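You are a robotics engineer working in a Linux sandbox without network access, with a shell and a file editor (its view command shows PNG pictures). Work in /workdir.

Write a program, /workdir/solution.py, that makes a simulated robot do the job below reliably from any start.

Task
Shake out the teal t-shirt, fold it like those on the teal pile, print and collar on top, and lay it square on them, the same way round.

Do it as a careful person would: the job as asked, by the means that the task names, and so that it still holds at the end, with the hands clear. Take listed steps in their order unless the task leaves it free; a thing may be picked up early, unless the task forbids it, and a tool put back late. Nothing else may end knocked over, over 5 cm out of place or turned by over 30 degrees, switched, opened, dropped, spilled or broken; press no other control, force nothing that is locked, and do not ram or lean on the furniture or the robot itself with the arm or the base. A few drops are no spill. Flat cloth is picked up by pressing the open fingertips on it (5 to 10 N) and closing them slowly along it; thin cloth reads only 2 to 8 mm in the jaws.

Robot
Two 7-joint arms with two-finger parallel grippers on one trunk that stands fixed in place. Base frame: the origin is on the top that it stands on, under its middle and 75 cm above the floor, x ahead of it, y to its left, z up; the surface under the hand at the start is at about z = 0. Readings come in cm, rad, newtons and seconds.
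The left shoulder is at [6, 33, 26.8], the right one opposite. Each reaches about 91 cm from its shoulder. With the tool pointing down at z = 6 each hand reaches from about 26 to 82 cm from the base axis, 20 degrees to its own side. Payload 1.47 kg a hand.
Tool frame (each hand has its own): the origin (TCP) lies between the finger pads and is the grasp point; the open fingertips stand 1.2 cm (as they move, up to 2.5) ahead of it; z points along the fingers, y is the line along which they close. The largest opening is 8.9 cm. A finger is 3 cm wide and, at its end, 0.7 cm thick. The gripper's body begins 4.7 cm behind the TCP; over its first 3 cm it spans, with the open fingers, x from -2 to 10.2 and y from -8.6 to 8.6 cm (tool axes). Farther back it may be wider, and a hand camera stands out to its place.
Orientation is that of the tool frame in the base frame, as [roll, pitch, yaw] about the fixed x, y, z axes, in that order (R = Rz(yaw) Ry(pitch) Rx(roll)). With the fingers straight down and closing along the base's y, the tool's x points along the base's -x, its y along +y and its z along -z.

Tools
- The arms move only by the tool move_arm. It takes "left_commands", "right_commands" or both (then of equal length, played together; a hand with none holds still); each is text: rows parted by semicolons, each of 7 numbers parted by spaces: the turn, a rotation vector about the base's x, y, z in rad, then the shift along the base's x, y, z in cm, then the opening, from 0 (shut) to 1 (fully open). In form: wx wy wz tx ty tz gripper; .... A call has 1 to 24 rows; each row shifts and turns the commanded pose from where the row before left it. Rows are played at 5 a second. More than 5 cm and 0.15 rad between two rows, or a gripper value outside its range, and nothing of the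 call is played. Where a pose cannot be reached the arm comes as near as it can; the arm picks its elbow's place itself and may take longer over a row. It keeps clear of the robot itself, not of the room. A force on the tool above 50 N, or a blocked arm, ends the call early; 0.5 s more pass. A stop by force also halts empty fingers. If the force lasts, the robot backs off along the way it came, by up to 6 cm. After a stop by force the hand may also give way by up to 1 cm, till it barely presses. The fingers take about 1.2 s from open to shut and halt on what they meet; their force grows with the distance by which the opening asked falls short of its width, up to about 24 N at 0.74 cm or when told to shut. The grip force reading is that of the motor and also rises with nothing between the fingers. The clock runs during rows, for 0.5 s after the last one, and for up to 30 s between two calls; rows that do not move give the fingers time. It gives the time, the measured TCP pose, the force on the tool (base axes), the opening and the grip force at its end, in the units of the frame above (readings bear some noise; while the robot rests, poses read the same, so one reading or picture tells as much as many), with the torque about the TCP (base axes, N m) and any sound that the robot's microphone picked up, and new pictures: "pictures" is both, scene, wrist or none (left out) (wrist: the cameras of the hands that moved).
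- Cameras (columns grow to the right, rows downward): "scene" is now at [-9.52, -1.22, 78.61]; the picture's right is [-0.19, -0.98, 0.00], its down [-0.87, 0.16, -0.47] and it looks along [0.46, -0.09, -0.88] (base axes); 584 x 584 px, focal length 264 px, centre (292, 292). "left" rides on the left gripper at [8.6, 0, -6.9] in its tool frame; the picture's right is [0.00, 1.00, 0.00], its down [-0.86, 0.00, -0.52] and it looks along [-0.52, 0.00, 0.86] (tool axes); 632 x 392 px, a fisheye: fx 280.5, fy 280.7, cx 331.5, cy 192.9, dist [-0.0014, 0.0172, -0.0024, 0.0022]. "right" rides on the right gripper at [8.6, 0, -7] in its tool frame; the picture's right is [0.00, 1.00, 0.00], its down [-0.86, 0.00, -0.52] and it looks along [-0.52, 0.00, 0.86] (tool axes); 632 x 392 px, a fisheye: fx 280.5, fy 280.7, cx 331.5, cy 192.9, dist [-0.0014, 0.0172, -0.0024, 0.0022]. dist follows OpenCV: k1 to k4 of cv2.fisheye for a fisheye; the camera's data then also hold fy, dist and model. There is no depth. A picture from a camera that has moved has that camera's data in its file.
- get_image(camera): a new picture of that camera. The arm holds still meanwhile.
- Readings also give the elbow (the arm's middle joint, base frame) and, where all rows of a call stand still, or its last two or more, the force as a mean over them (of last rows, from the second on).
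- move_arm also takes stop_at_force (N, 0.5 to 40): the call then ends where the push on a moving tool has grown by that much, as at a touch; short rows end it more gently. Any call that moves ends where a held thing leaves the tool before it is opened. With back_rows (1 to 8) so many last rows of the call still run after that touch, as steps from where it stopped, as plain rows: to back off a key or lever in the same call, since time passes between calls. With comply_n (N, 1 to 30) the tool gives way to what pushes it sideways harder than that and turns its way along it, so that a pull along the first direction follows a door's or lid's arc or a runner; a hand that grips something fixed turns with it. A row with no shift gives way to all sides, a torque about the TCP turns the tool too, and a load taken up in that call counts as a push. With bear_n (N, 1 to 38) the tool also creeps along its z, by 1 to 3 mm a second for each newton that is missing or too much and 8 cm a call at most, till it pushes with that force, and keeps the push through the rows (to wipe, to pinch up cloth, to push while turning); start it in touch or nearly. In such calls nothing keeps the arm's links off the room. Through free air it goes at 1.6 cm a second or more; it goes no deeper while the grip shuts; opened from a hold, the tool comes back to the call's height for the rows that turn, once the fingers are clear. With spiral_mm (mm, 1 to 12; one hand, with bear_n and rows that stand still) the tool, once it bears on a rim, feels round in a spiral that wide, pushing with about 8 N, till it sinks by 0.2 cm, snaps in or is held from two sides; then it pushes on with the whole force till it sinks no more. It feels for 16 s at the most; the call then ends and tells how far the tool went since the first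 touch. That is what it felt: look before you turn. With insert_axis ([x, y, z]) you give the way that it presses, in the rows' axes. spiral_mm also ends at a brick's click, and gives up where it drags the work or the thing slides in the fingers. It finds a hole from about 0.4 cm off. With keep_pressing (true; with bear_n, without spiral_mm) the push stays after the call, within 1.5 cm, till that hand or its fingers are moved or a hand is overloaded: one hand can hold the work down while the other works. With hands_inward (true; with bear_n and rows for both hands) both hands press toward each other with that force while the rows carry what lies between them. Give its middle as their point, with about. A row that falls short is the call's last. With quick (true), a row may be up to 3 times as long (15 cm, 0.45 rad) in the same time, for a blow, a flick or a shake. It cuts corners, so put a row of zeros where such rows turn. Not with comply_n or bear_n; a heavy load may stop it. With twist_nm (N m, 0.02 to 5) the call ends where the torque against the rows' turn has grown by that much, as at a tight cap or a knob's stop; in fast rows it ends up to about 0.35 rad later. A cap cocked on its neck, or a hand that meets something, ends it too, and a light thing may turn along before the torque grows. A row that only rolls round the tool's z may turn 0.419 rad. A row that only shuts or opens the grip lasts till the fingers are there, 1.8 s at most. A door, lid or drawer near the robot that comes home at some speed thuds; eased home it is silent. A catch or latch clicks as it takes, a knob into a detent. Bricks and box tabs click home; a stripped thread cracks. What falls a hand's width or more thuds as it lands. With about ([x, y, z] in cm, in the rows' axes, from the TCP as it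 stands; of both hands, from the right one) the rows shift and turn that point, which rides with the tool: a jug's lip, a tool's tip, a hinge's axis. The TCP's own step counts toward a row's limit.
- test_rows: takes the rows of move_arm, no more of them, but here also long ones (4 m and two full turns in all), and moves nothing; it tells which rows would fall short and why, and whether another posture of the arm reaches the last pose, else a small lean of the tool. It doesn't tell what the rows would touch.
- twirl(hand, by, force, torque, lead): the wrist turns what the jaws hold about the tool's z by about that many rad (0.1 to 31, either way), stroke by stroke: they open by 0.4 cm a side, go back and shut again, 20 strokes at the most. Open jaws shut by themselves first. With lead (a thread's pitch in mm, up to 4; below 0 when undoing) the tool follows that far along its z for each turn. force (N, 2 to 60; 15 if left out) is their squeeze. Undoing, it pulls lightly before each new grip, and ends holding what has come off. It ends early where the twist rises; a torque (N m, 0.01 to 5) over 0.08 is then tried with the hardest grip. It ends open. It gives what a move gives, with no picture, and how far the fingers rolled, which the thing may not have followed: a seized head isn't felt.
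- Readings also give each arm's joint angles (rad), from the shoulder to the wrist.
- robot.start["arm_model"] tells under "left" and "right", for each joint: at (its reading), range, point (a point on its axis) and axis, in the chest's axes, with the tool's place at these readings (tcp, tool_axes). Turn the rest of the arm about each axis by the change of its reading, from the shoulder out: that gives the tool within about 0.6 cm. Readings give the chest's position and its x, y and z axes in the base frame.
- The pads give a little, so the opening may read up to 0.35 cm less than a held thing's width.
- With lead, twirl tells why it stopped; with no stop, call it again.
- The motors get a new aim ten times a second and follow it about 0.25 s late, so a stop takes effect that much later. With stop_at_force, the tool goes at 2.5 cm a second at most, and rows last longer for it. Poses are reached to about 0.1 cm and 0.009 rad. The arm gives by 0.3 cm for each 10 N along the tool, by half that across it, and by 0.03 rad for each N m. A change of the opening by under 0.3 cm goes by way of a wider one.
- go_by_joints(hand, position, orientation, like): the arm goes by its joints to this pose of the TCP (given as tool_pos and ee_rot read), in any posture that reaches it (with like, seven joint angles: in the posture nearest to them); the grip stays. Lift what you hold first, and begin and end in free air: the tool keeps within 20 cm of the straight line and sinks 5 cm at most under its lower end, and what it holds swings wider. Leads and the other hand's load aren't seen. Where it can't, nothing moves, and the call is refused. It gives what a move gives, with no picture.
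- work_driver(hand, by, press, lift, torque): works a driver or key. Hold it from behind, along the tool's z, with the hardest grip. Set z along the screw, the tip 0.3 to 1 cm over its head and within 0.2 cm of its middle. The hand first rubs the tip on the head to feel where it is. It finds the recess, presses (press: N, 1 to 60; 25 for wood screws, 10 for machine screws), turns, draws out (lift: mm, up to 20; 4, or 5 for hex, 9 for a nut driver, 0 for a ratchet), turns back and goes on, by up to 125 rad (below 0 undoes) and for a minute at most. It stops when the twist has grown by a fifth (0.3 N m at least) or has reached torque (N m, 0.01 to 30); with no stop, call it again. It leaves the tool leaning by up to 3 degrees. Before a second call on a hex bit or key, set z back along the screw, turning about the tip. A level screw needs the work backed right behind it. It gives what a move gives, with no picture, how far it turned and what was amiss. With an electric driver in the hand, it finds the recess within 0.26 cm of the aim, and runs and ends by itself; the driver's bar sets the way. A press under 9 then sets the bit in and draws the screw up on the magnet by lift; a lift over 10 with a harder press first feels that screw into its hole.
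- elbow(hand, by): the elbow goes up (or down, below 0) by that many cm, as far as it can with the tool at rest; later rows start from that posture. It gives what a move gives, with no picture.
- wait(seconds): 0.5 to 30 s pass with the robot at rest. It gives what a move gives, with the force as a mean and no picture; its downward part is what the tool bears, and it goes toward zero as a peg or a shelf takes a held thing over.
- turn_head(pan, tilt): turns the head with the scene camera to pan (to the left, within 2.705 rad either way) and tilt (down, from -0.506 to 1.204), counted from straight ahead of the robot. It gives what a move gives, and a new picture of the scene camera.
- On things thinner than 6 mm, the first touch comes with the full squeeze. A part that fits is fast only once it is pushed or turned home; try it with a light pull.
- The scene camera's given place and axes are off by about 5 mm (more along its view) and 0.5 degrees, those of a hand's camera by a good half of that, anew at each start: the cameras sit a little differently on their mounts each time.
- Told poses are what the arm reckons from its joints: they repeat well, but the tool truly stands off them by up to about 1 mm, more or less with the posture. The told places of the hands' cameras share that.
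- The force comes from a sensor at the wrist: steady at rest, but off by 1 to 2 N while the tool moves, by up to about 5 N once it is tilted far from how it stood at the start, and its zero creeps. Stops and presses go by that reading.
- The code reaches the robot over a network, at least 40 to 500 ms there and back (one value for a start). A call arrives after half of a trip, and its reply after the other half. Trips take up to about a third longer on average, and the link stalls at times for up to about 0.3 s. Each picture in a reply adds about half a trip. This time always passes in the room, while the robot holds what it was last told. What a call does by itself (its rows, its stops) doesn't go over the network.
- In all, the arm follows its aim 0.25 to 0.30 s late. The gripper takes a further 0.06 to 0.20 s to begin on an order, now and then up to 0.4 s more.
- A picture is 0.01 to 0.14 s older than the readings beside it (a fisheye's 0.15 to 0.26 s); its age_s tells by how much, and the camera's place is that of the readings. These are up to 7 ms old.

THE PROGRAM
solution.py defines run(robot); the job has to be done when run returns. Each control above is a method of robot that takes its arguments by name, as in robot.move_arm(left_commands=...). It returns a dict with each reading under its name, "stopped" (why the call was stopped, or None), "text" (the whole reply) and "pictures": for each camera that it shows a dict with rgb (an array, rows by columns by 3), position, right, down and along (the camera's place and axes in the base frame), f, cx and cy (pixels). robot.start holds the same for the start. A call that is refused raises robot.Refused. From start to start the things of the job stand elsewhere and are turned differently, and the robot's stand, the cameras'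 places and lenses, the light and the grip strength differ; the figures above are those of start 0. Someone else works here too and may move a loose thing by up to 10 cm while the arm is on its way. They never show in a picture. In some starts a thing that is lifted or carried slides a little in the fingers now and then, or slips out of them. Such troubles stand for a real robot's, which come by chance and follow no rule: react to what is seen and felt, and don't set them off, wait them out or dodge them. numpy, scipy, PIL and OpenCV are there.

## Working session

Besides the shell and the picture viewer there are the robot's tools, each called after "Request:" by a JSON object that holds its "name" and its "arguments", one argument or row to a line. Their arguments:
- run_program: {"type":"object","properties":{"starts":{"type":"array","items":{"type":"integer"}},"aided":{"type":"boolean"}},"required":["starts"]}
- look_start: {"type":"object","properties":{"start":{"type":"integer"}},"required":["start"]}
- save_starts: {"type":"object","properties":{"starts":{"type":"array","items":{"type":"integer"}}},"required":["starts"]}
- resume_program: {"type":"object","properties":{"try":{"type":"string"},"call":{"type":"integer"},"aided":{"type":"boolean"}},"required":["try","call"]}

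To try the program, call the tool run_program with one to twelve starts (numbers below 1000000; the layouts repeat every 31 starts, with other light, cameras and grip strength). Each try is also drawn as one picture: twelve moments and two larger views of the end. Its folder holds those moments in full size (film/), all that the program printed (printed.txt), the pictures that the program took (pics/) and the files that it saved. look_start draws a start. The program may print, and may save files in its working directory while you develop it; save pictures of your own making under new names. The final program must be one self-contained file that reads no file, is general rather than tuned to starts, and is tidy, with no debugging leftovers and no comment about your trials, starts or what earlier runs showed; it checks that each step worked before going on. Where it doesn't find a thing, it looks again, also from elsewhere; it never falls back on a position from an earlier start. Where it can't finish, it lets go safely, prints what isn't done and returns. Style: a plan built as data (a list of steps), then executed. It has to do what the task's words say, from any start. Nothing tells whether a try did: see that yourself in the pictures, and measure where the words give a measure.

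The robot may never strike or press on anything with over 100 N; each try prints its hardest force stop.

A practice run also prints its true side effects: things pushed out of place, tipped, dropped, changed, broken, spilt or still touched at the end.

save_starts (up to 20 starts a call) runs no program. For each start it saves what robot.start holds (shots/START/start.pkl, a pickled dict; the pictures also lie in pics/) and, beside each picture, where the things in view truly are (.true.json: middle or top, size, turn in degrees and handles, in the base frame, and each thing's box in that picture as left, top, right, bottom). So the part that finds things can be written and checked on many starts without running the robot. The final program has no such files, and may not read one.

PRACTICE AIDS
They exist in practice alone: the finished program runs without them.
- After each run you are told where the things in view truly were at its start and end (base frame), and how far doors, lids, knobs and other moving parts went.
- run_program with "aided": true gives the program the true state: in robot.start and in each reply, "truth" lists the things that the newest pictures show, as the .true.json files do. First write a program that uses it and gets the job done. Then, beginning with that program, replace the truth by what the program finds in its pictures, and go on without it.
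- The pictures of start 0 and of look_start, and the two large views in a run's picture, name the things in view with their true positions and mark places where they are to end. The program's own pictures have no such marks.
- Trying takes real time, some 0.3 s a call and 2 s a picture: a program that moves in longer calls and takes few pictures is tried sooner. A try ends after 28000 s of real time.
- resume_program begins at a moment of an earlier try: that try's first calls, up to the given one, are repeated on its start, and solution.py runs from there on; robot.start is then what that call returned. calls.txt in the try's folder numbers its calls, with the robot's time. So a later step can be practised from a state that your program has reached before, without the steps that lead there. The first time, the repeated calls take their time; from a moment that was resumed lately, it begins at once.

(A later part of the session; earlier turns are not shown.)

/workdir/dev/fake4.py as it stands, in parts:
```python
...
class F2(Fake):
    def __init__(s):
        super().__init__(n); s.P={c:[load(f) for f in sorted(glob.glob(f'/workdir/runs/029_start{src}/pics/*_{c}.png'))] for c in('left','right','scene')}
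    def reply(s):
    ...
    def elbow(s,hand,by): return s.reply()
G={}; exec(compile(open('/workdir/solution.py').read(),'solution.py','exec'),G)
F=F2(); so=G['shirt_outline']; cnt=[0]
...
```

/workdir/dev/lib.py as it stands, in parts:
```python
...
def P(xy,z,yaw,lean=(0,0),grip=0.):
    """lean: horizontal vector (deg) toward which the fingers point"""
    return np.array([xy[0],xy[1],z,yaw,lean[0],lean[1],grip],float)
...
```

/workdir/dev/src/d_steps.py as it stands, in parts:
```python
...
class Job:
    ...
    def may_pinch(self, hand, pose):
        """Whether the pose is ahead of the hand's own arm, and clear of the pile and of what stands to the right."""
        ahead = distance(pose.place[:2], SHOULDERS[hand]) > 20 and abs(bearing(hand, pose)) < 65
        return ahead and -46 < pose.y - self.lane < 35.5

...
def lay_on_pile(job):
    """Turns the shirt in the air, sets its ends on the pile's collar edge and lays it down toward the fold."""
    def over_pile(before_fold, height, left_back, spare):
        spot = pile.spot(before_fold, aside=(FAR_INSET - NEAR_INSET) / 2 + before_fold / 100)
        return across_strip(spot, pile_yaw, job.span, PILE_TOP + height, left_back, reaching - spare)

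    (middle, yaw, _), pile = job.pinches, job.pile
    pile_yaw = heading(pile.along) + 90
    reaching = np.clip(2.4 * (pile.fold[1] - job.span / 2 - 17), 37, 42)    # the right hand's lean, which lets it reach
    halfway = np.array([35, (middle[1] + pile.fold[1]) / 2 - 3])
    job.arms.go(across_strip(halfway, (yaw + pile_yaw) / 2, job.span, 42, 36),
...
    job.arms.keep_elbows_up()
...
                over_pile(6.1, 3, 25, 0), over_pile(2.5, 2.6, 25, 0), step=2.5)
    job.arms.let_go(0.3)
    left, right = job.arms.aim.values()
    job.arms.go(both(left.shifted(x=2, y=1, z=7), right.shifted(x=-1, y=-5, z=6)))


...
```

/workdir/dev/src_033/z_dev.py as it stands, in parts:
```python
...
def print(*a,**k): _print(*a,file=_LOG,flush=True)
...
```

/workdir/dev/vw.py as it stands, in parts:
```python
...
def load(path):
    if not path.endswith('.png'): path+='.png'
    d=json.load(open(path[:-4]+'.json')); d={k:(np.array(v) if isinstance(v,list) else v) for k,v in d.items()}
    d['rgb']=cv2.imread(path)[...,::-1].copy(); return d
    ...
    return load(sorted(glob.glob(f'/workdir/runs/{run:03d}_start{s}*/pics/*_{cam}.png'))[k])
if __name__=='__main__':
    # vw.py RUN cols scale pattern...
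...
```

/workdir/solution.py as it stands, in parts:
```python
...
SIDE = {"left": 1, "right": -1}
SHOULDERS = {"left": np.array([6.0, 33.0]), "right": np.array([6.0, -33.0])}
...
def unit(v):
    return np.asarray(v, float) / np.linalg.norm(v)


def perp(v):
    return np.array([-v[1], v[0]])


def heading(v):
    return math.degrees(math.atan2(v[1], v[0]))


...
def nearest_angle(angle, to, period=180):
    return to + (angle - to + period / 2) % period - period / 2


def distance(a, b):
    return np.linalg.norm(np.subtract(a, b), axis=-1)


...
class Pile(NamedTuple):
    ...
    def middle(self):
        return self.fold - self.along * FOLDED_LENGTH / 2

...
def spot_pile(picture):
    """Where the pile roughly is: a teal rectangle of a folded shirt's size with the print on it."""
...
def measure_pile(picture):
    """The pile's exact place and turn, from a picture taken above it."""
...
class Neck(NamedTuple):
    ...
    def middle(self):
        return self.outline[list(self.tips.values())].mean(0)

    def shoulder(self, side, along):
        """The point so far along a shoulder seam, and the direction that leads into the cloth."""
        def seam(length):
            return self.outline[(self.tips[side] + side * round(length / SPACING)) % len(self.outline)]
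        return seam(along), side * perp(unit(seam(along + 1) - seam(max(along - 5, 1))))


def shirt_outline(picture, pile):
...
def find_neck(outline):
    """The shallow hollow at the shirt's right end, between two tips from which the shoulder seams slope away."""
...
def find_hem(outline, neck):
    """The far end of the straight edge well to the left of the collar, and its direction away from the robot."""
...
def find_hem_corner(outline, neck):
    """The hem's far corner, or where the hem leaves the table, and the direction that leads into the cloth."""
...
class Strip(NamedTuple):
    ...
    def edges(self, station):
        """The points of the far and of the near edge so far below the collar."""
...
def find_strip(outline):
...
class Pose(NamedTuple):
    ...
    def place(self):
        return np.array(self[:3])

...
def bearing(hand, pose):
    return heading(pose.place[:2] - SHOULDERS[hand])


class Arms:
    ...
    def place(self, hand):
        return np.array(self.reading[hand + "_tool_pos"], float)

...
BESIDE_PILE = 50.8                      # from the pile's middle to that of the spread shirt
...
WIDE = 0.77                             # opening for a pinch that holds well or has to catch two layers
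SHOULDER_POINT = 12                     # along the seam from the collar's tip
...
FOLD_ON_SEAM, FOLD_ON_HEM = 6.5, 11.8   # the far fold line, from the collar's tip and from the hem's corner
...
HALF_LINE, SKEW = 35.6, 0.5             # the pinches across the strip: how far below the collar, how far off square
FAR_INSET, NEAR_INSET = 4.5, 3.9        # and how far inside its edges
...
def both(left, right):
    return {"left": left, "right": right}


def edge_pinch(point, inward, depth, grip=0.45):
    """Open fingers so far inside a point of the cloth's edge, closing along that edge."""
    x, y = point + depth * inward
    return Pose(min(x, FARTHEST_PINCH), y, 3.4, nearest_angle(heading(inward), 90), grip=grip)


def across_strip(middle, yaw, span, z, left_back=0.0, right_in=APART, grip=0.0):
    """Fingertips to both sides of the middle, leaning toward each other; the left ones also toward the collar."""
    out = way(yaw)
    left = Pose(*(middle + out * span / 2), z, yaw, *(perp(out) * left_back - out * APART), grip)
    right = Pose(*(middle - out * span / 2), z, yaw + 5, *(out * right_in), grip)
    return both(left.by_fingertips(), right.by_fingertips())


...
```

```bash
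cd /workdir/dev; cat > e28.py <<'P'
"""margins of the pinch guard, from the recorded pictures"""
import sys,glob,numpy as np
from vw import load
from multiprocessing import Pool
exec(open('/workdir/solution.py').read())
def one(d):
    r,l,sc=([load(f) for f in sorted(glob.glob(d+f'/pics/*_{c}.png'))[:6]] for c in('right','left','scene'))
    try:
        pile=spot_pile(sc[1]); lane=pile.middle[1]-BESIDE_PILE; out=[]
        neck=find_neck(shirt_outline(r[1],pile)); c=find_hem_corner(shirt_outline(l[1],pile),neck)
        A=both(edge_pinch(*c,5.2,WIDE),edge_pinch(*neck.shoulder(1,SHOULDER_POINT),2.2)); span=distance(A['left'].place,A['right'].place); dy=A['left'].y-A['right'].y
        neck=find_neck(shirt_outline(r[3],pile)); c,a=find_hem(shirt_outline(l[3],pile),neck)
        B=both(edge_pinch(c-a*FOLD_ON_HEM,-perp(a),3),edge_pinch(*neck.shoulder(1,FOLD_ON_SEAM),3))
        out=[(bearing(h,p),distance(p.place[:2],SHOULDERS[h]),p.y-lane) for P in(A,B) for h,p in P.items()]
        pile=measure_pile(l[5]); lane=pile.middle[1]-BESIDE_PILE
        far,near=find_strip(shirt_outline(r[5],pile)).edges(HALF_LINE); far,near=far+unit(near-far)*FAR_INSET,near+unit(far-near)*NEAR_INSET
        C=across_strip((far+near)/2,nearest_angle(heading(far-near),180)+SKEW,distance(far,near),z=1.3)
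        out+=[(bearing(h,p),distance(p.place[:2],SHOULDERS[h]),p.y-lane) for h,p in C.items()]
        return d[-12:],round(pile.middle[1]),np.array(out),span,dy,C['left'].place
    except Exception as e: return None
if __name__=='__main__':
    R=[x for x in Pool(4).map(one,[d for k in (28,29,33) for d in sorted(glob.glob(f'/workdir/runs/{k:03d}_start*'))]) if x]; print(len(R))
    X=np.array([x[2] for x in R]); np.set_printoptions(precision=1,suppress=True)
    for k,n in enumerate(('side l','side r','fold l','fold r','half l','half r')): print(n,'bearing, reach, y-lane: min',X[:,k].min(0),'max',X[:,k].max(0))
    print('span',min(x[3] for x in R),max(x[3] for x in R),'dy',min(x[4] for x in R))
    for x in sorted(R,key=lambda x:x[2][4,0])[:8]: print(x[0],x[1],'%.1f'%x[2][4,0],x[5])
P
timeout 120 python3 e28.py; grep -h "take_by_half_line pinch" ../runs/028_start22[01]/log.txt | cut -c1-130; timeout 120 python3 e24.py 33 2>&1 | cut -c1-150
```

```text
35
side l bearing, reach, y-lane: min [-48.9  30.5  20.1] max [-26.   43.5  28.4]
side r bearing, reach, y-lane: min [ -6.1  32.5 -20.7] max [ 14.4  44.1 -12. ]
fold l bearing, reach, y-lane: min [-30.   40.7  27.7] max [-15.1  50.4  30.9]
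fold r bearing, reach, y-lane: min [-21.4  41.7 -29.5] max [ -4.5  45.4 -27.4]
half l bearing, reach, y-lane: min [-65.2  48.   -2.4] max [-58.2  59.3   1.6]
half r bearing, reach, y-lane: min [16.1 43.8 -2.6] max [30.2 49.5  1.3]
span 40.74461649138504 41.86866454950233 dy 37.62707714524322
033_start259 31 -65.2 [ 30.6 -20.3   3.7]
033_start252 31 -65.0 [ 30.4 -19.4   3.7]
029_start226 32 -64.9 [ 30.9 -20.    3.7]
033_start257 32 -64.7 [ 31.1 -20.1   3.7]
028_start221 31 -64.6 [ 31.5 -20.6   3.7]
033_start256 32 -64.2 [ 31.  -18.6   3.7]
029_start228 32 -64.1 [ 31.5 -19.5   3.7]
029_start225 31 -63.1 [ 32.5 -19.1   3.7]
#33 [66.2/1622] take_by_half_line pinch: l[ 31.8 -15.    3.1] w0.72 F[ 0.3 -1.   7.6] e[22 20 48] q7 1.7 r[ 47.7 -14.6   3. ] w0.7
#33 [67.4/1509] take_by_half_line pinch: l[ 31.8 -20.4   3.1] w0.74 F[0.3 0.4 9.1] e[23 17 45] q7 1.7 r[ 49.  -20.2   3.1] w0.74 F
251 tucks 1-2 | pile W 27.8 L 34.9 | shirt W 28.6 L 37.3 | over: left -0.1 right 0.9 (before tuck -0.3 2.0) fold 0.6 collar 1.8 | The shirt lies folde
252 tucks 1-2 | pile W 27.8 L 34.9 | shirt W 28.6 L 37.4 | over: left 0.1 right 0.7 (before tuck -0.5 -0.5) fold 0.1 collar 2.5 | Could not take it ac
253 tucks 0 | pile W 27.6 L 34.5 | shirt W 27.6 L 35.5 | over: left -0.6 right 0.6 (before tuck -0.7 0.7) fold 0.5 collar 0.5 | The shirt lies folded 
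254 tucks 0 | pile W 27.7 L 34.7 | shirt W 27.8 L 36.7 | over: left 0.5 right -0.4 (before tuck 0.5 -0.2) fold -0.0 collar 2.0 | The shirt lies folded
255 tucks 0 | pile W 27.3 L 34.4 | shirt W 28.3 L 35.3 | over: left 0.1 right 1.0 (before tuck 0.1 0.9) fold 0.3 collar 0.7 | The shirt lies folded on
256 tucks 0 | pile W 27.6 L 34.6 | shirt W 28.7 L 36.6 | over: left 1.1 right -0.1 (before tuck 1.1 -0.1) fold 0.6 collar 1.5 | The shirt lies folded 
257 tucks 0 | pile W 27.6 L 34.8 | shirt W 28.4 L 36.5 | over: left 1.1 right -0.4 (before tuck 1.3 -0.5) fold 0.4 collar 1.3 | The shirt lies folded 
258 tucks 0 | pile W 27.5 L 34.6 | shirt W 28.1 L 35.8 | over: left 0.5 right 0.1 (before tuck 0.5 0.1) fold 0.7 collar 0.5 | The shirt lies folded on
259 incomplete
260 tucks 0 | pile W 27.6 L 34.6 | shirt W 29.2 L 36.5 | over: left 1.2 right 0.5 (before tuck 1.2 0.5) fold 0.1 collar 1.8 | The shirt lies folded on
261 tucks 0 | pile W 27.6 L 34.7 | shirt W 29.0 L 35.5 | over: left 1.4 right -0.0 (before tuck 1.4 -0.0) fold -0.0 collar 0.8 | The shirt lies folded
262 tucks 0 | pile W 27.6 L 34.8 | shirt W 28.4 L 36.0 | over: left 0.3 right 0.5 (before tuck 0.3 0.5) fold 0.1 collar 1.1 | The shirt lies folded on
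```

View /workdir/view/v.jpg

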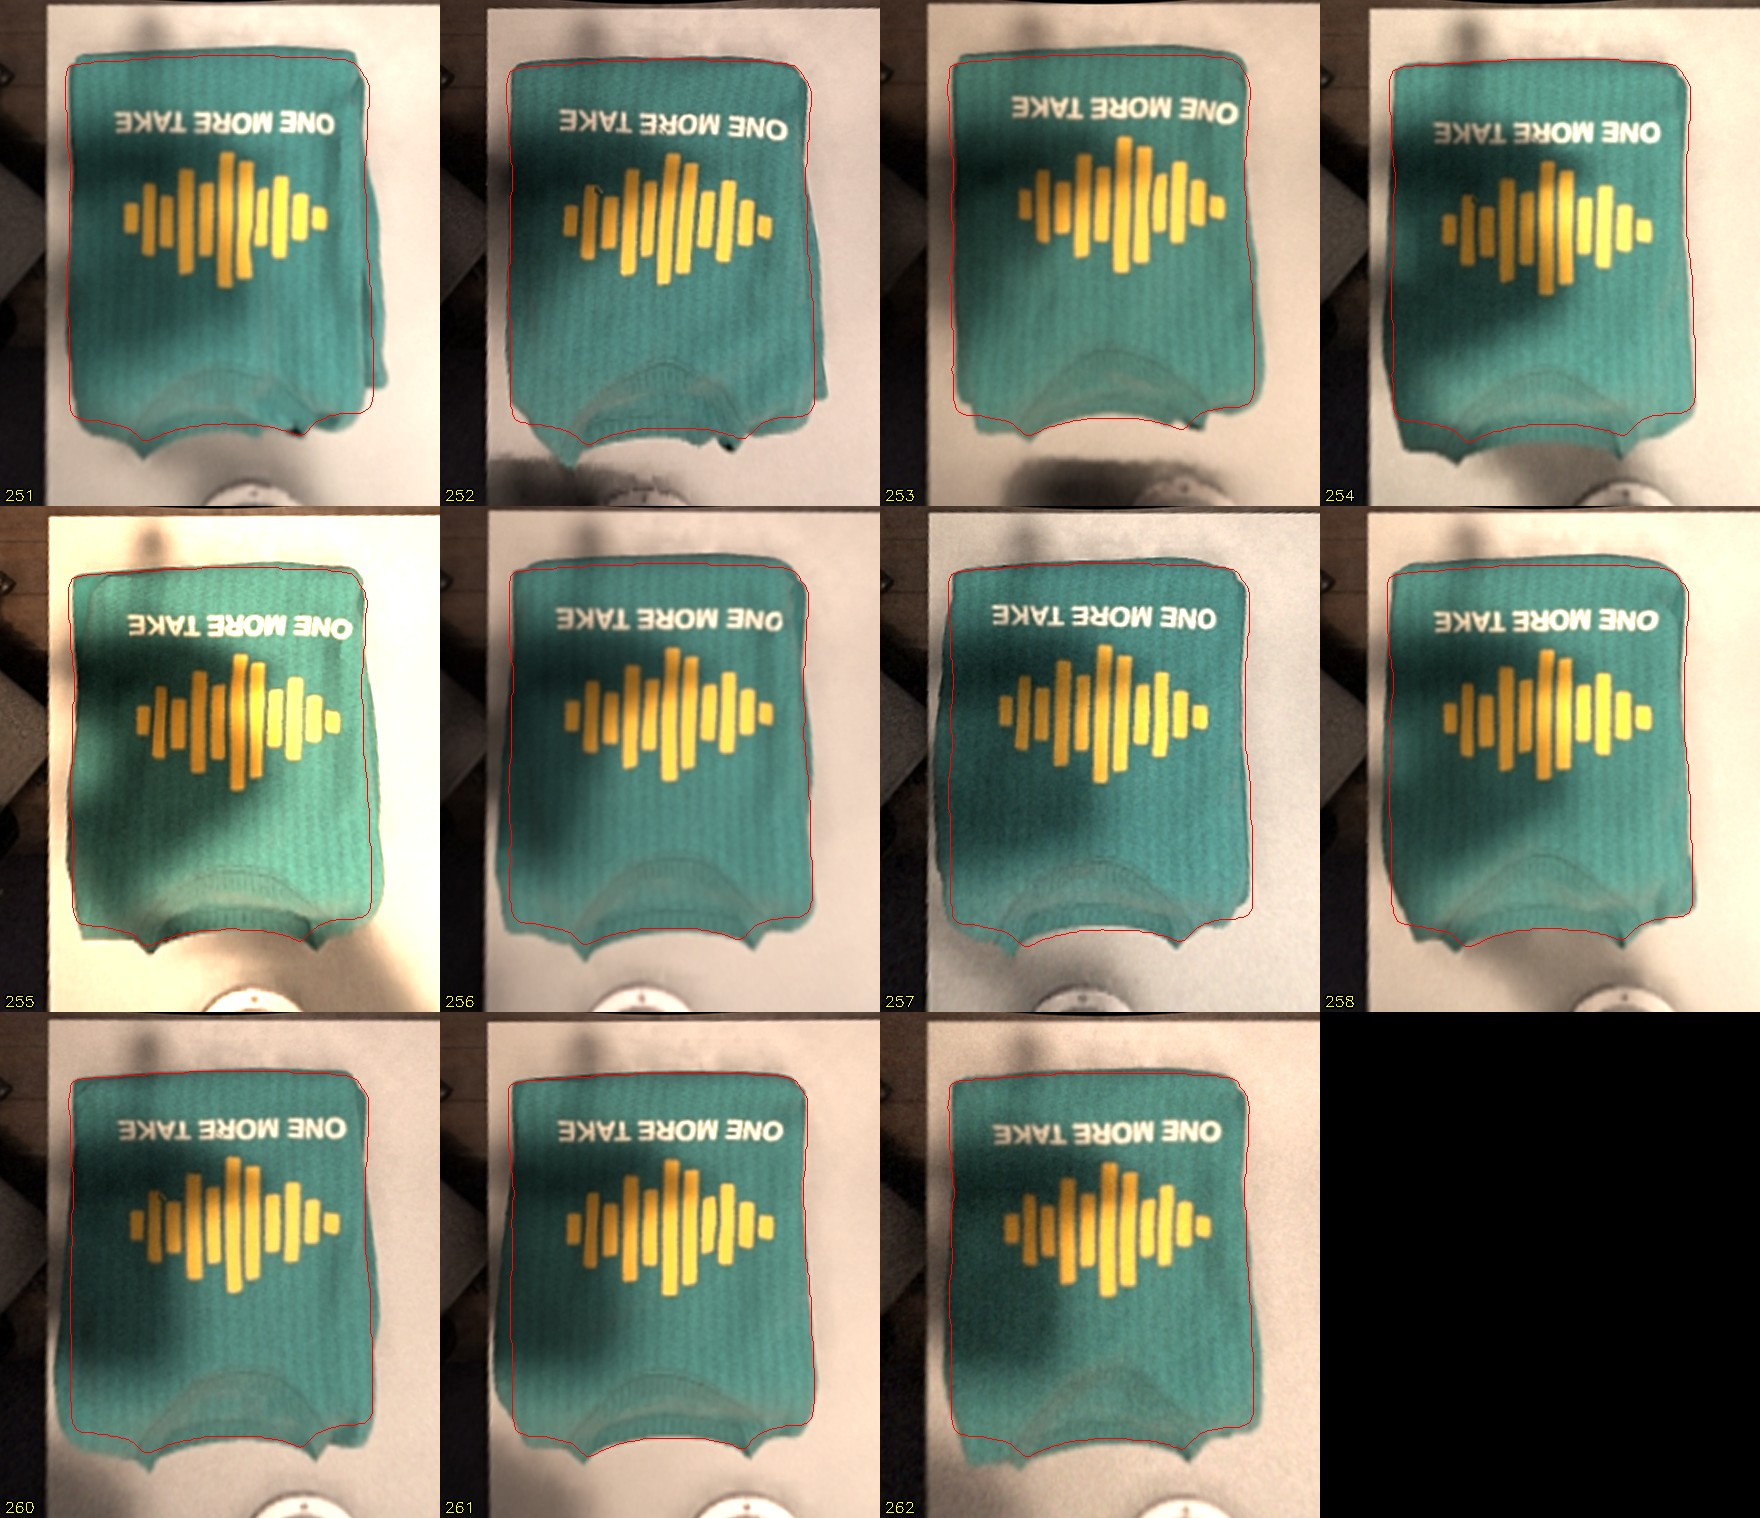

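```bash
cd /workdir/dev; python3 - <<'P'
f='src/d_steps.py'; s=open(f).read()
def rep(a,b):
    global s
    assert s.count(a)==1,(a,s.count(a)); s=s.replace(a,b)
rep("ahead = distance(pose.place[:2], SHOULDERS[hand]) > 20 and abs(bearing(hand, pose)) < 65","ahead = distance(pose.place[:2], SHOULDERS[hand]) > 20 and -70 < SIDE[hand] * bearing(hand, pose) < 65")
rep("over_pile(34.1, 36.5,","over_pile(33.8, 36.5,")
rep("over_pile(34.1, 31.9, 38, 7), over_pile(22.2,","over_pile(33.8, 31.9, 38, 7), over_pile(22,")
open(f,'w').write(s)
P
sed -i 's/029_start{src}/033_start{src}/' fake4.py; ./mk2.sh final; cd /tmp; for s in 256 253; do timeout 60 python3 /workdir/dev/fake4.py 118 $s | grep -v "short 0.0"; done; timeout 60 python3 /workdir/dev/fake4.py 118 259 | grep -v "short 0.0" | head -2; cd /workdir; awk 'length>120' solution.py; diff dev/final_033.py solution.py; cp solution.py dev/final_034.py
```

```text
The shirt lies folded on the pile.
The shirt lies folded on the pile.
The shirt lies folded on the pile.
610c610
<         ahead = distance(pose.place[:2], SHOULDERS[hand]) > 20 and abs(bearing(hand, pose)) < 65
---
>         ahead = distance(pose.place[:2], SHOULDERS[hand]) > 20 and -70 < SIDE[hand] * bearing(hand, pose) < 65
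815c815
<                 over_pile(31, 38, 38, 7), over_pile(34.1, 36.5, 38, 7), step=3)
---
>                 over_pile(31, 38, 38, 7), over_pile(33.8, 36.5, 38, 7), step=3)
817c817
<     job.arms.go(over_pile(34.1, 31.9, 38, 7), over_pile(22.2, 19.5, 30, 12),
---
>     job.arms.go(over_pile(33.8, 31.9, 38, 7), over_pile(22, 19.5, 30, 12),
```

```bash
cd /workdir; cmp solution.py dev/final_034.py && echo same; wc solution.py; python3 -c "import ast;ast.parse(open('solution.py').read());print('ok')"
```

```text
same
  961  5326 44793 solution.py
ok
```

Request:
{"name": "run_program", "arguments": {
  "starts": [290,291,292,293,294,295,296,297,298,299,300,301]
}}

```text
start 290: the program ran to its end; ended at 107 s after 48 calls; force stops 0; side effects: none; picture: runs/034_start290/film.png
truly, at the start (base frame, cm): teal t-shirt middle [30.6, -11.5, 2.1], its own corners (two of the hem, then the upper outer ends) [[23.2, -7.8, 0.2], [35.8, 11.5, 0.2], [50.9, -24.8, 1.8], [14.9, -2.3, 0.3]], the middle of its top edge [26.6, -32.7, 0.2], 41% lying open; folded teal t-shirt middle [36.7, 31.4, 2.9], turned 91.0 degrees; folded teal t-shirt middle [34.9, 30.9, 0.9], turned 89.0 degrees; circuit card middle [26.9, -61.5, 4.0], turned 90.0 degrees; microphone capsule middle [19.8, -61.5, 3.4], turned 90.0 degrees
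truly, at the end (base frame, cm): teal t-shirt middle [37.9, 31.6, 5.2], its own corners (two of the hem, then the upper outer ends) [[24.5, 26.0, 4.1], [23.4, 35.3, 5.0], [28.9, 33.4, 5.4], [27.8, 36.2, 6.7]], the middle of its top edge [19.6, 32.0, 4.1], 28% lying open; folded teal t-shirt middle [36.7, 31.4, 2.9], turned 91.0 degrees; folded teal t-shirt middle [34.9, 30.9, 0.9], turned 89.0 degrees
The shirt lies folded on the pile.

start 291: the program ran to its end; ended at 126 s after 49 calls; force stops 0; side effects: none; picture: runs/034_start291/film.png
truly, at the start (base frame, cm): teal t-shirt middle [27.6, -1.9, 2.1], its own corners (two of the hem, then the upper outer ends) [[20.0, 1.2, 0.2], [31.2, 21.4, 0.2], [48.7, -13.8, 1.8], [11.4, 6.2, 0.3]], the middle of its top edge [25.0, -23.4, 0.2], 40% lying open; folded teal t-shirt middle [36.7, 41.4, 2.9], turned 91.0 degrees; folded teal t-shirt middle [34.9, 40.9, 0.9], turned 89.0 degrees
truly, at the end (base frame, cm): teal t-shirt middle [38.0, 42.0, 5.5], its own corners (two of the hem, then the upper outer ends) [[25.1, 34.6, 4.2], [24.7, 46.2, 4.2], [29.1, 40.4, 4.5], [29.2, 47.9, 6.1]], the middle of its top edge [20.5, 40.7, 4.1], 27% lying open; folded teal t-shirt middle [36.7, 41.4, 2.9], turned 91.0 degrees; folded teal t-shirt middle [34.9, 40.9, 0.9], turned 89.0 degrees
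The shirt lies folded on the pile.

start 292: the program ran to its end; ended at 104 s after 50 calls; force stops 0; side effects: none; picture: runs/034_start292/film.png
truly, at the start (base frame, cm): teal t-shirt middle [34.0, -0.6, 2.1], its own corners (two of the hem, then the upper outer ends) [[26.4, 2.7, 0.2], [38.3, 22.5, 0.2], [54.7, -13.2, 1.8], [18.0, 8.0, 0.3]], the middle of its top edge [30.7, -22.0, 0.2], 40% lying open; folded teal t-shirt middle [36.7, 41.4, 2.9], turned 91.0 degrees; folded teal t-shirt middle [34.9, 40.9, 0.9], turned 89.0 degrees
truly, at the end (base frame, cm): teal t-shirt middle [38.6, 42.6, 5.4], its own corners (two of the hem, then the upper outer ends) [[26.9, 37.2, 4.2], [27.1, 50.0, 4.3], [29.6, 46.5, 4.8], [27.0, 47.0, 6.0]], the middle of its top edge [20.0, 43.2, 4.1], 27% lying open; folded teal t-shirt middle [36.7, 41.4, 2.9], turned 91.0 degrees; folded teal t-shirt middle [34.9, 40.9, 0.9], turned 89.0 degrees
The shirt lies folded on the pile.

start 293: the program ran to its end; ended at 114 s after 50 calls; force stops 0; side effects: none; picture: runs/034_start293/film.png
truly, at the start (base frame, cm): teal t-shirt middle [29.4, -1.7, 2.1], its own corners (two of the hem, then the upper outer ends) [[21.9, 1.7, 0.2], [33.9, 21.4, 0.2], [50.0, -14.5, 1.8], [13.5, 7.1, 0.3]], the middle of its top edge [25.9, -23.1, 0.2], 40% lying open; folded teal t-shirt middle [36.7, 41.4, 2.9], turned 91.0 degrees; folded teal t-shirt middle [34.9, 40.9, 0.9], turned 89.0 degrees
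truly, at the end (base frame, cm): teal t-shirt middle [37.8, 41.3, 5.3], its own corners (two of the hem, then the upper outer ends) [[23.9, 38.2, 4.8], [23.5, 45.6, 4.6], [29.0, 38.4, 6.5], [26.7, 42.4, 5.7]], the middle of its top edge [20.5, 42.1, 4.1], 27% lying open; folded teal t-shirt middle [36.7, 41.4, 2.9], turned 91.0 degrees; folded teal t-shirt middle [34.9, 40.9, 0.9], turned 89.0 degrees
The shirt lies folded on the pile.

start 294: the program ran to its end; ended at 104 s after 49 calls; force stops 0; side effects: none; picture: runs/034_start294/film.png
truly, at the start (base frame, cm): teal t-shirt middle [28.6, -2.1, 2.1], its own corners (two of the hem, then the upper outer ends) [[20.9, 0.9, 0.2], [31.8, 21.2, 0.2], [49.9, -13.7, 1.8], [12.2, 5.7, 0.3]], the middle of its top edge [26.4, -23.7, 0.2], 40% lying open; folded teal t-shirt middle [36.7, 41.4, 2.9], turned 91.0 degrees; folded teal t-shirt middle [34.9, 40.9, 0.9], turned 89.0 degrees
truly, at the end (base frame, cm): teal t-shirt middle [38.1, 41.6, 5.3], its own corners (two of the hem, then the upper outer ends) [[23.1, 36.5, 5.1], [22.8, 46.2, 4.3], [30.5, 40.0, 4.5], [28.9, 46.2, 7.0]], the middle of its top edge [21.0, 41.8, 4.1], 26% lying open; folded teal t-shirt middle [36.7, 41.4, 2.9], turned 91.0 degrees; folded teal t-shirt middle [34.9, 40.9, 0.9], turned 89.0 degrees
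The shirt lies folded on the pile.

start 295: the program ran to its end; ended at 118 s after 50 calls; force stops 0; side effects: none; picture: runs/034_start295/film.png
truly, at the start (base frame, cm): teal t-shirt middle [31.8, -4.8, 2.1], its own corners (two of the hem, then the upper outer ends) [[23.9, -2.4, 0.2], [33.1, 18.7, 0.2], [54.0, -14.6, 1.8], [14.8, 1.7, 0.3]], the middle of its top edge [31.3, -26.4, 0.2], 40% lying open; folded teal t-shirt middle [36.7, 41.4, 2.9], turned 91.0 degrees; folded teal t-shirt middle [34.9, 40.9, 0.9], turned 89.0 degrees; circuit card middle [26.9, -51.5, 4.0], turned 90.0 degrees
truly, at the end (base frame, cm): teal t-shirt middle [38.3, 42.0, 5.3], its own corners (two of the hem, then the upper outer ends) [[23.5, 36.2, 4.3], [22.8, 46.8, 4.4], [29.1, 40.7, 4.7], [29.4, 47.7, 6.9]], the middle of its top edge [20.8, 42.1, 4.1], 26% lying open; folded teal t-shirt middle [36.7, 41.4, 2.9], turned 91.0 degrees; folded teal t-shirt middle [34.9, 40.9, 0.9], turned 89.0 degrees
The shirt lies folded on the pile.

start 296: the program ran to its end; ended at 113 s after 50 calls; force stops 0; side effects: none; picture: runs/034_start296/film.png
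truly, at the start (base frame, cm): teal t-shirt middle [29.7, -3.2, 2.1], its own corners (two of the hem, then the upper outer ends) [[22.0, -0.2, 0.2], [33.0, 20.1, 0.2], [51.0, -14.9, 1.8], [13.3, 4.7, 0.3]], the middle of its top edge [27.4, -24.7, 0.2], 40% lying open; folded teal t-shirt middle [36.7, 41.4, 2.9], turned 91.0 degrees; folded teal t-shirt middle [34.9, 40.9, 0.9], turned 89.0 degrees
truly, at the end (base frame, cm): teal t-shirt middle [38.9, 41.0, 5.3], its own corners (two of the hem, then the upper outer ends) [[23.9, 36.0, 4.6], [23.7, 46.5, 4.5], [30.0, 39.1, 5.3], [30.7, 48.3, 6.2]], the middle of its top edge [22.5, 41.0, 4.1], 26% lying open; folded teal t-shirt middle [36.7, 41.4, 2.9], turned 91.0 degrees; folded teal t-shirt middle [34.9, 40.9, 0.9], turned 89.0 degrees
The shirt lies folded on the pile.

start 297: the program ran to its end; ended at 111 s after 49 calls; force stops 0; side effects: none; picture: runs/034_start297/film.png
truly, at the start (base frame, cm): teal t-shirt middle [28.8, -7.4, 2.1], its own corners (two of the hem, then the upper outer ends) [[21.5, -3.5, 0.2], [34.9, 15.4, 0.2], [48.5, -21.5, 1.8], [13.5, 2.4, 0.3]], the middle of its top edge [23.9, -28.5, 0.2], 40% lying open; folded teal t-shirt middle [36.7, 36.4, 2.9], turned 91.0 degrees; folded teal t-shirt middle [34.9, 35.9, 0.9], turned 89.0 degrees; circuit card middle [26.9, -56.5, 4.0], turned 90.0 degrees; microphone capsule middle [19.8, -56.5, 3.4], turned 90.0 degrees
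truly, at the end (base frame, cm): teal t-shirt middle [38.0, 37.2, 5.4], its own corners (two of the hem, then the upper outer ends) [[24.2, 32.0, 4.4], [24.4, 40.7, 4.4], [30.0, 35.3, 4.8], [28.7, 43.8, 7.3]], the middle of its top edge [21.0, 37.8, 4.1], 26% lying open; folded teal t-shirt middle [36.7, 36.4, 2.9], turned 91.0 degrees; folded teal t-shirt middle [34.9, 35.9, 0.9], turned 89.0 degrees
The shirt lies folded on the pile.

start 298: the program ran to its end; ended at 152 s after 62 calls; force stops 0; side effects: none; picture: runs/034_start298/film.png
truly, at the start (base frame, cm): teal t-shirt middle [32.0, -1.4, 2.1], its own corners (two of the hem, then the upper outer ends) [[24.5, 2.1, 0.2], [36.8, 21.6, 0.2], [52.4, -14.4, 1.8], [16.2, 7.6, 0.3]], the middle of its top edge [28.3, -22.7, 0.2], 40% lying open; folded teal t-shirt middle [36.7, 41.4, 2.9], turned 91.0 degrees; folded teal t-shirt middle [34.9, 40.9, 0.9], turned 89.0 degrees; circuit card middle [26.9, -51.5, 4.0], turned 90.0 degrees
truly, at the end (base frame, cm): teal t-shirt middle [37.3, 41.3, 5.2], its own corners (two of the hem, then the upper outer ends) [[23.8, 31.4, 4.1], [23.5, 45.2, 4.9], [27.7, 41.2, 5.0], [26.6, 45.4, 5.9]], the middle of its top edge [19.8, 41.3, 4.1], 28% lying open; folded teal t-shirt middle [36.8, 41.8, 2.9], turned 90.0 degrees; folded teal t-shirt middle [35.1, 41.4, 0.9], turned 88.0 degrees
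The shirt lies folded on the pile.

start 299: the program ran to its end; ended at 107 s after 50 calls; force stops 0; side effects: none; picture: runs/034_start299/film.png
truly, at the start (base frame, cm): teal t-shirt middle [31.3, -1.1, 2.1], its own corners (two of the hem, then the upper outer ends) [[23.8, 2.4, 0.2], [36.0, 22.0, 0.2], [51.8, -14.0, 1.8], [15.4, 7.7, 0.3]], the middle of its top edge [27.7, -22.5, 0.2], 40% lying open; folded teal t-shirt middle [36.7, 41.4, 2.9], turned 91.0 degrees; folded teal t-shirt middle [34.9, 40.9, 0.9], turned 89.0 degrees
truly, at the end (base frame, cm): teal t-shirt middle [38.6, 41.7, 5.3], its own corners (two of the hem, then the upper outer ends) [[24.6, 36.1, 5.1], [23.4, 45.2, 4.8], [29.6, 42.7, 5.6], [28.6, 46.4, 6.2]], the middle of its top edge [21.2, 41.6, 4.1], 27% lying open; folded teal t-shirt middle [36.7, 41.4, 2.9], turned 91.0 degrees; folded teal t-shirt middle [34.9, 40.9, 0.9], turned 89.0 degrees
The shirt lies folded on the pile.

start 300: the program ran to its end; ended at 119 s after 48 calls; force stops 0; side effects: none; picture: runs/034_start300/film.png
truly, at the start (base frame, cm): teal t-shirt middle [27.7, -8.9, 2.1], its own corners (two of the hem, then the upper outer ends) [[19.8, -6.4, 0.2], [29.3, 14.6, 0.2], [49.8, -18.9, 1.8], [10.8, -2.2, 0.3]], the middle of its top edge [27.0, -30.5, 0.2], 40% lying open; folded teal t-shirt middle [36.7, 36.4, 2.9], turned 91.0 degrees; folded teal t-shirt middle [34.9, 35.9, 0.9], turned 89.0 degrees
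truly, at the end (base frame, cm): teal t-shirt middle [38.7, 36.7, 5.4], its own corners (two of the hem, then the upper outer ends) [[24.2, 30.5, 4.1], [24.2, 43.1, 4.7], [31.0, 36.8, 4.4], [30.8, 43.3, 6.0]], the middle of its top edge [21.8, 36.3, 4.1], 25% lying open; folded teal t-shirt middle [36.7, 36.4, 2.9], turned 91.0 degrees; folded teal t-shirt middle [34.9, 35.9, 0.9], turned 89.0 degrees
The shirt lies folded on the pile.

start 301: the program ran to its end; ended at 111 s after 50 calls; force stops 0; side effects: none; picture: runs/034_start301/film.png
truly, at the start (base frame, cm): teal t-shirt middle [28.7, -3.6, 2.1], its own corners (two of the hem, then the upper outer ends) [[21.5, 0.4, 0.2], [34.9, 19.1, 0.2], [48.3, -17.8, 1.8], [13.5, 6.3, 0.3]], the middle of its top edge [23.7, -24.6, 0.2], 40% lying open; folded teal t-shirt middle [36.7, 41.4, 2.9], turned 91.0 degrees; folded teal t-shirt middle [34.9, 40.9, 0.9], turned 89.0 degrees
truly, at the end (base frame, cm): teal t-shirt middle [38.3, 42.2, 5.3], its own corners (two of the hem, then the upper outer ends) [[23.6, 37.2, 4.9], [23.7, 46.3, 4.5], [30.3, 42.7, 4.6], [29.5, 48.5, 6.7]], the middle of its top edge [21.0, 41.7, 4.1], 27% lying open; folded teal t-shirt middle [36.7, 41.4, 2.9], turned 91.0 degrees; folded teal t-shirt middle [34.9, 40.9, 0.9], turned 89.0 degrees
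The shirt lies folded on the pile.
```

```bash
cd /workdir/dev; cat e24.py; python3 e24.py 34; ls /workdir/runs/034_start298 /workdir/runs/034_start298/film /workdir/runs/034_start298/pics; cat /workdir/runs/034_start298/printed.txt
```

```text
"""final build: the pile before and after, from the same camera pose"""
import sys,glob,numpy as np
from vw import load,topview,label,grid,save,cv2
G={}; exec(open('src/a_base.py').read()+open('src/b_find.py').read(),G)
np.set_printoptions(precision=1,suppress=True,linewidth=220)
ims=[]
for d in sorted(glob.glob(f'/workdir/runs/{int(sys.argv[1]):03d}_start*')):
    n=d.split('start')[1]; P=[load(f) for f in sorted(glob.glob(d+'/pics/*_left.png'))]
    y=P[-1]['position'][1]; ov=[p for p in P if abs(p['position'][1]-y)<3 and p['position'][2]>40 and p['position'][0]>50]
    if len(ov)<3: print(n,'incomplete'); continue
    pile=G['measure_pile'](ov[0]); al=pile.along; ac=G['perp'](al)
    def st(p,z):
        o=G['outlines'](G['teal_mask'](G['top_view'](p,z))&G['filled'](pile.corners(10)))[0]-pile.middle
        return o@al,o@ac
    s0,t0=st(ov[0],3.4); s1,t1=st(ov[1],4.9); s,t=st(ov[-1],4.9); se,_=st(ov[-1],4.2)
    print(n,'tucks',{3:0}.get(len(ov),'1-2'),'| pile W %.1f L %.1f | shirt W %.1f L %.1f | over: left %.1f right %.1f (before tuck %.1f %.1f) fold %.1f collar %.1f'%(
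      np.ptp(t0),np.ptp(s0),np.ptp(t),s.max()-se.min(),t.max()-t0.max(),t0.min()-t.min(),t1.max()-t0.max(),t0.min()-t1.min(),s.max()-s0.max(),s0.min()-se.min()),
      '|',open(d+'/printed.txt').read().strip().replace('\n',' / ')[:120])
    k=11.; box=(14,60,y-20,y+20); g=topview(ov[-1],4.9,box=box,res=k).astype(float)
    im=np.ascontiguousarray(np.clip(g*135/np.median(g[200:380,150:300,1]),0,255).astype(np.uint8))
    o=pile.middle+s0[:,None]*al+t0[:,None]*ac
    cv2.polylines(im,[np.c_[(y+20-o[:,1])*k,(60-o[:,0])*k].astype(np.int32)],True,(255,0,0),1)
    ims.append(label(im,n))
save('v.jpg',grid(ims,4))
290 tucks 0 | pile W 27.9 L 34.9 | shirt W 29.3 L 37.7 | over: left 0.5 right 0.9 (before tuck 0.4 0.9) fold 0.2 collar 2.6 | The shirt lies folded on the pile.
291 tucks 0 | pile W 27.9 L 35.0 | shirt W 28.1 L 37.3 | over: left 0.8 right -0.7 (before tuck 0.8 -0.7) fold 0.4 collar 1.8 | The shirt lies folded on the pile.
292 tucks 0 | pile W 27.8 L 35.0 | shirt W 28.8 L 37.3 | over: left 1.0 right 0.0 (before tuck 1.0 0.0) fold 1.0 collar 1.3 | The shirt lies folded on the pile.
293 tucks 0 | pile W 27.9 L 35.1 | shirt W 29.5 L 36.3 | over: left 0.7 right 1.0 (before tuck 0.7 1.0) fold 0.2 collar 1.0 | The shirt lies folded on the pile.
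294 tucks 0 | pile W 27.7 L 34.6 | shirt W 27.8 L 35.8 | over: left 0.3 right -0.2 (before tuck 0.5 -0.3) fold 0.5 collar 0.7 | The shirt lies folded on the pile.
295 tucks 0 | pile W 27.7 L 34.6 | shirt W 27.8 L 35.9 | over: left 0.6 right -0.5 (before tuck 0.6 -0.5) fold 0.3 collar 1.0 | The shirt lies folded on the pile.
296 tucks 0 | pile W 27.7 L 34.6 | shirt W 27.9 L 34.9 | over: left -0.5 right 0.7 (before tuck -0.5 0.7) fold 1.0 collar -0.7 | The shirt lies folded on the pile.
297 tucks 0 | pile W 27.9 L 35.2 | shirt W 28.1 L 36.1 | over: left 0.7 right -0.5 (before tuck 0.8 -0.6) fold 0.1 collar 0.8 | The shirt lies folded on the pile.
298 tucks 1-2 | pile W 27.6 L 34.9 | shirt W 30.2 L 36.7 | over: left 1.4 right 1.2 (before tuck 0.9 2.0) fold 0.0 collar 1.8 | The shirt lies folded on the pile.
299 tucks 0 | pile W 27.6 L 34.6 | shirt W 28.4 L 36.0 | over: left 0.5 right 0.2 (before tuck 0.5 0.3) fold 0.9 collar 0.5 | The shirt lies folded on the pile.
300 tucks 0 | pile W 27.8 L 34.9 | shirt W 27.6 L 35.4 | over: left 0.2 right -0.4 (before tuck 0.2 -0.4) fold 0.5 collar -0.0 | The shirt lies folded on the pile.
301 tucks 0 | pile W 27.9 L 35.1 | shirt W 27.7 L 36.2 | over: left 0.2 right -0.3 (before tuck 0.1 -0.2) fold 0.3 collar 0.8 | The shirt lies folded on the pile.
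/workdir/runs/034_start298:
calls.txt
film
film.png
pics
printed.txt
solution.py

/workdir/runs/034_start298/film:
00_0s.png
01_9s.png
02_27s.png
03_41s.png
04_55s.png
05_67s.png
06_82s.png
07_96s.png
08_110s.png
09_126s.png
10_141s.png
11_152s.png

/workdir/runs/034_start298/pics:
000_left.json
000_left.png
000_right.json
000_right.png
000_scene.json
000_scene.png
001_scene.json
001_scene.png
005_right.json
005_right.png
006_left.json
006_left.png
008_left.json
008_left.png
009_right.json
009_right.png
020_right.json
020_right.png
021_left.json
021_left.png
024_left.json
024_left.png
025_right.json
025_right.png
037_left.json
037_left.png
038_right.json
038_right.png
041_left.json
041_left.png
042_right.json
042_right.png
063_left.json
063_left.png
069_left.json
069_left.png
075_left.json
075_left.png
082_left.json
082_left.png
The shirt lies folded on the pile.
```

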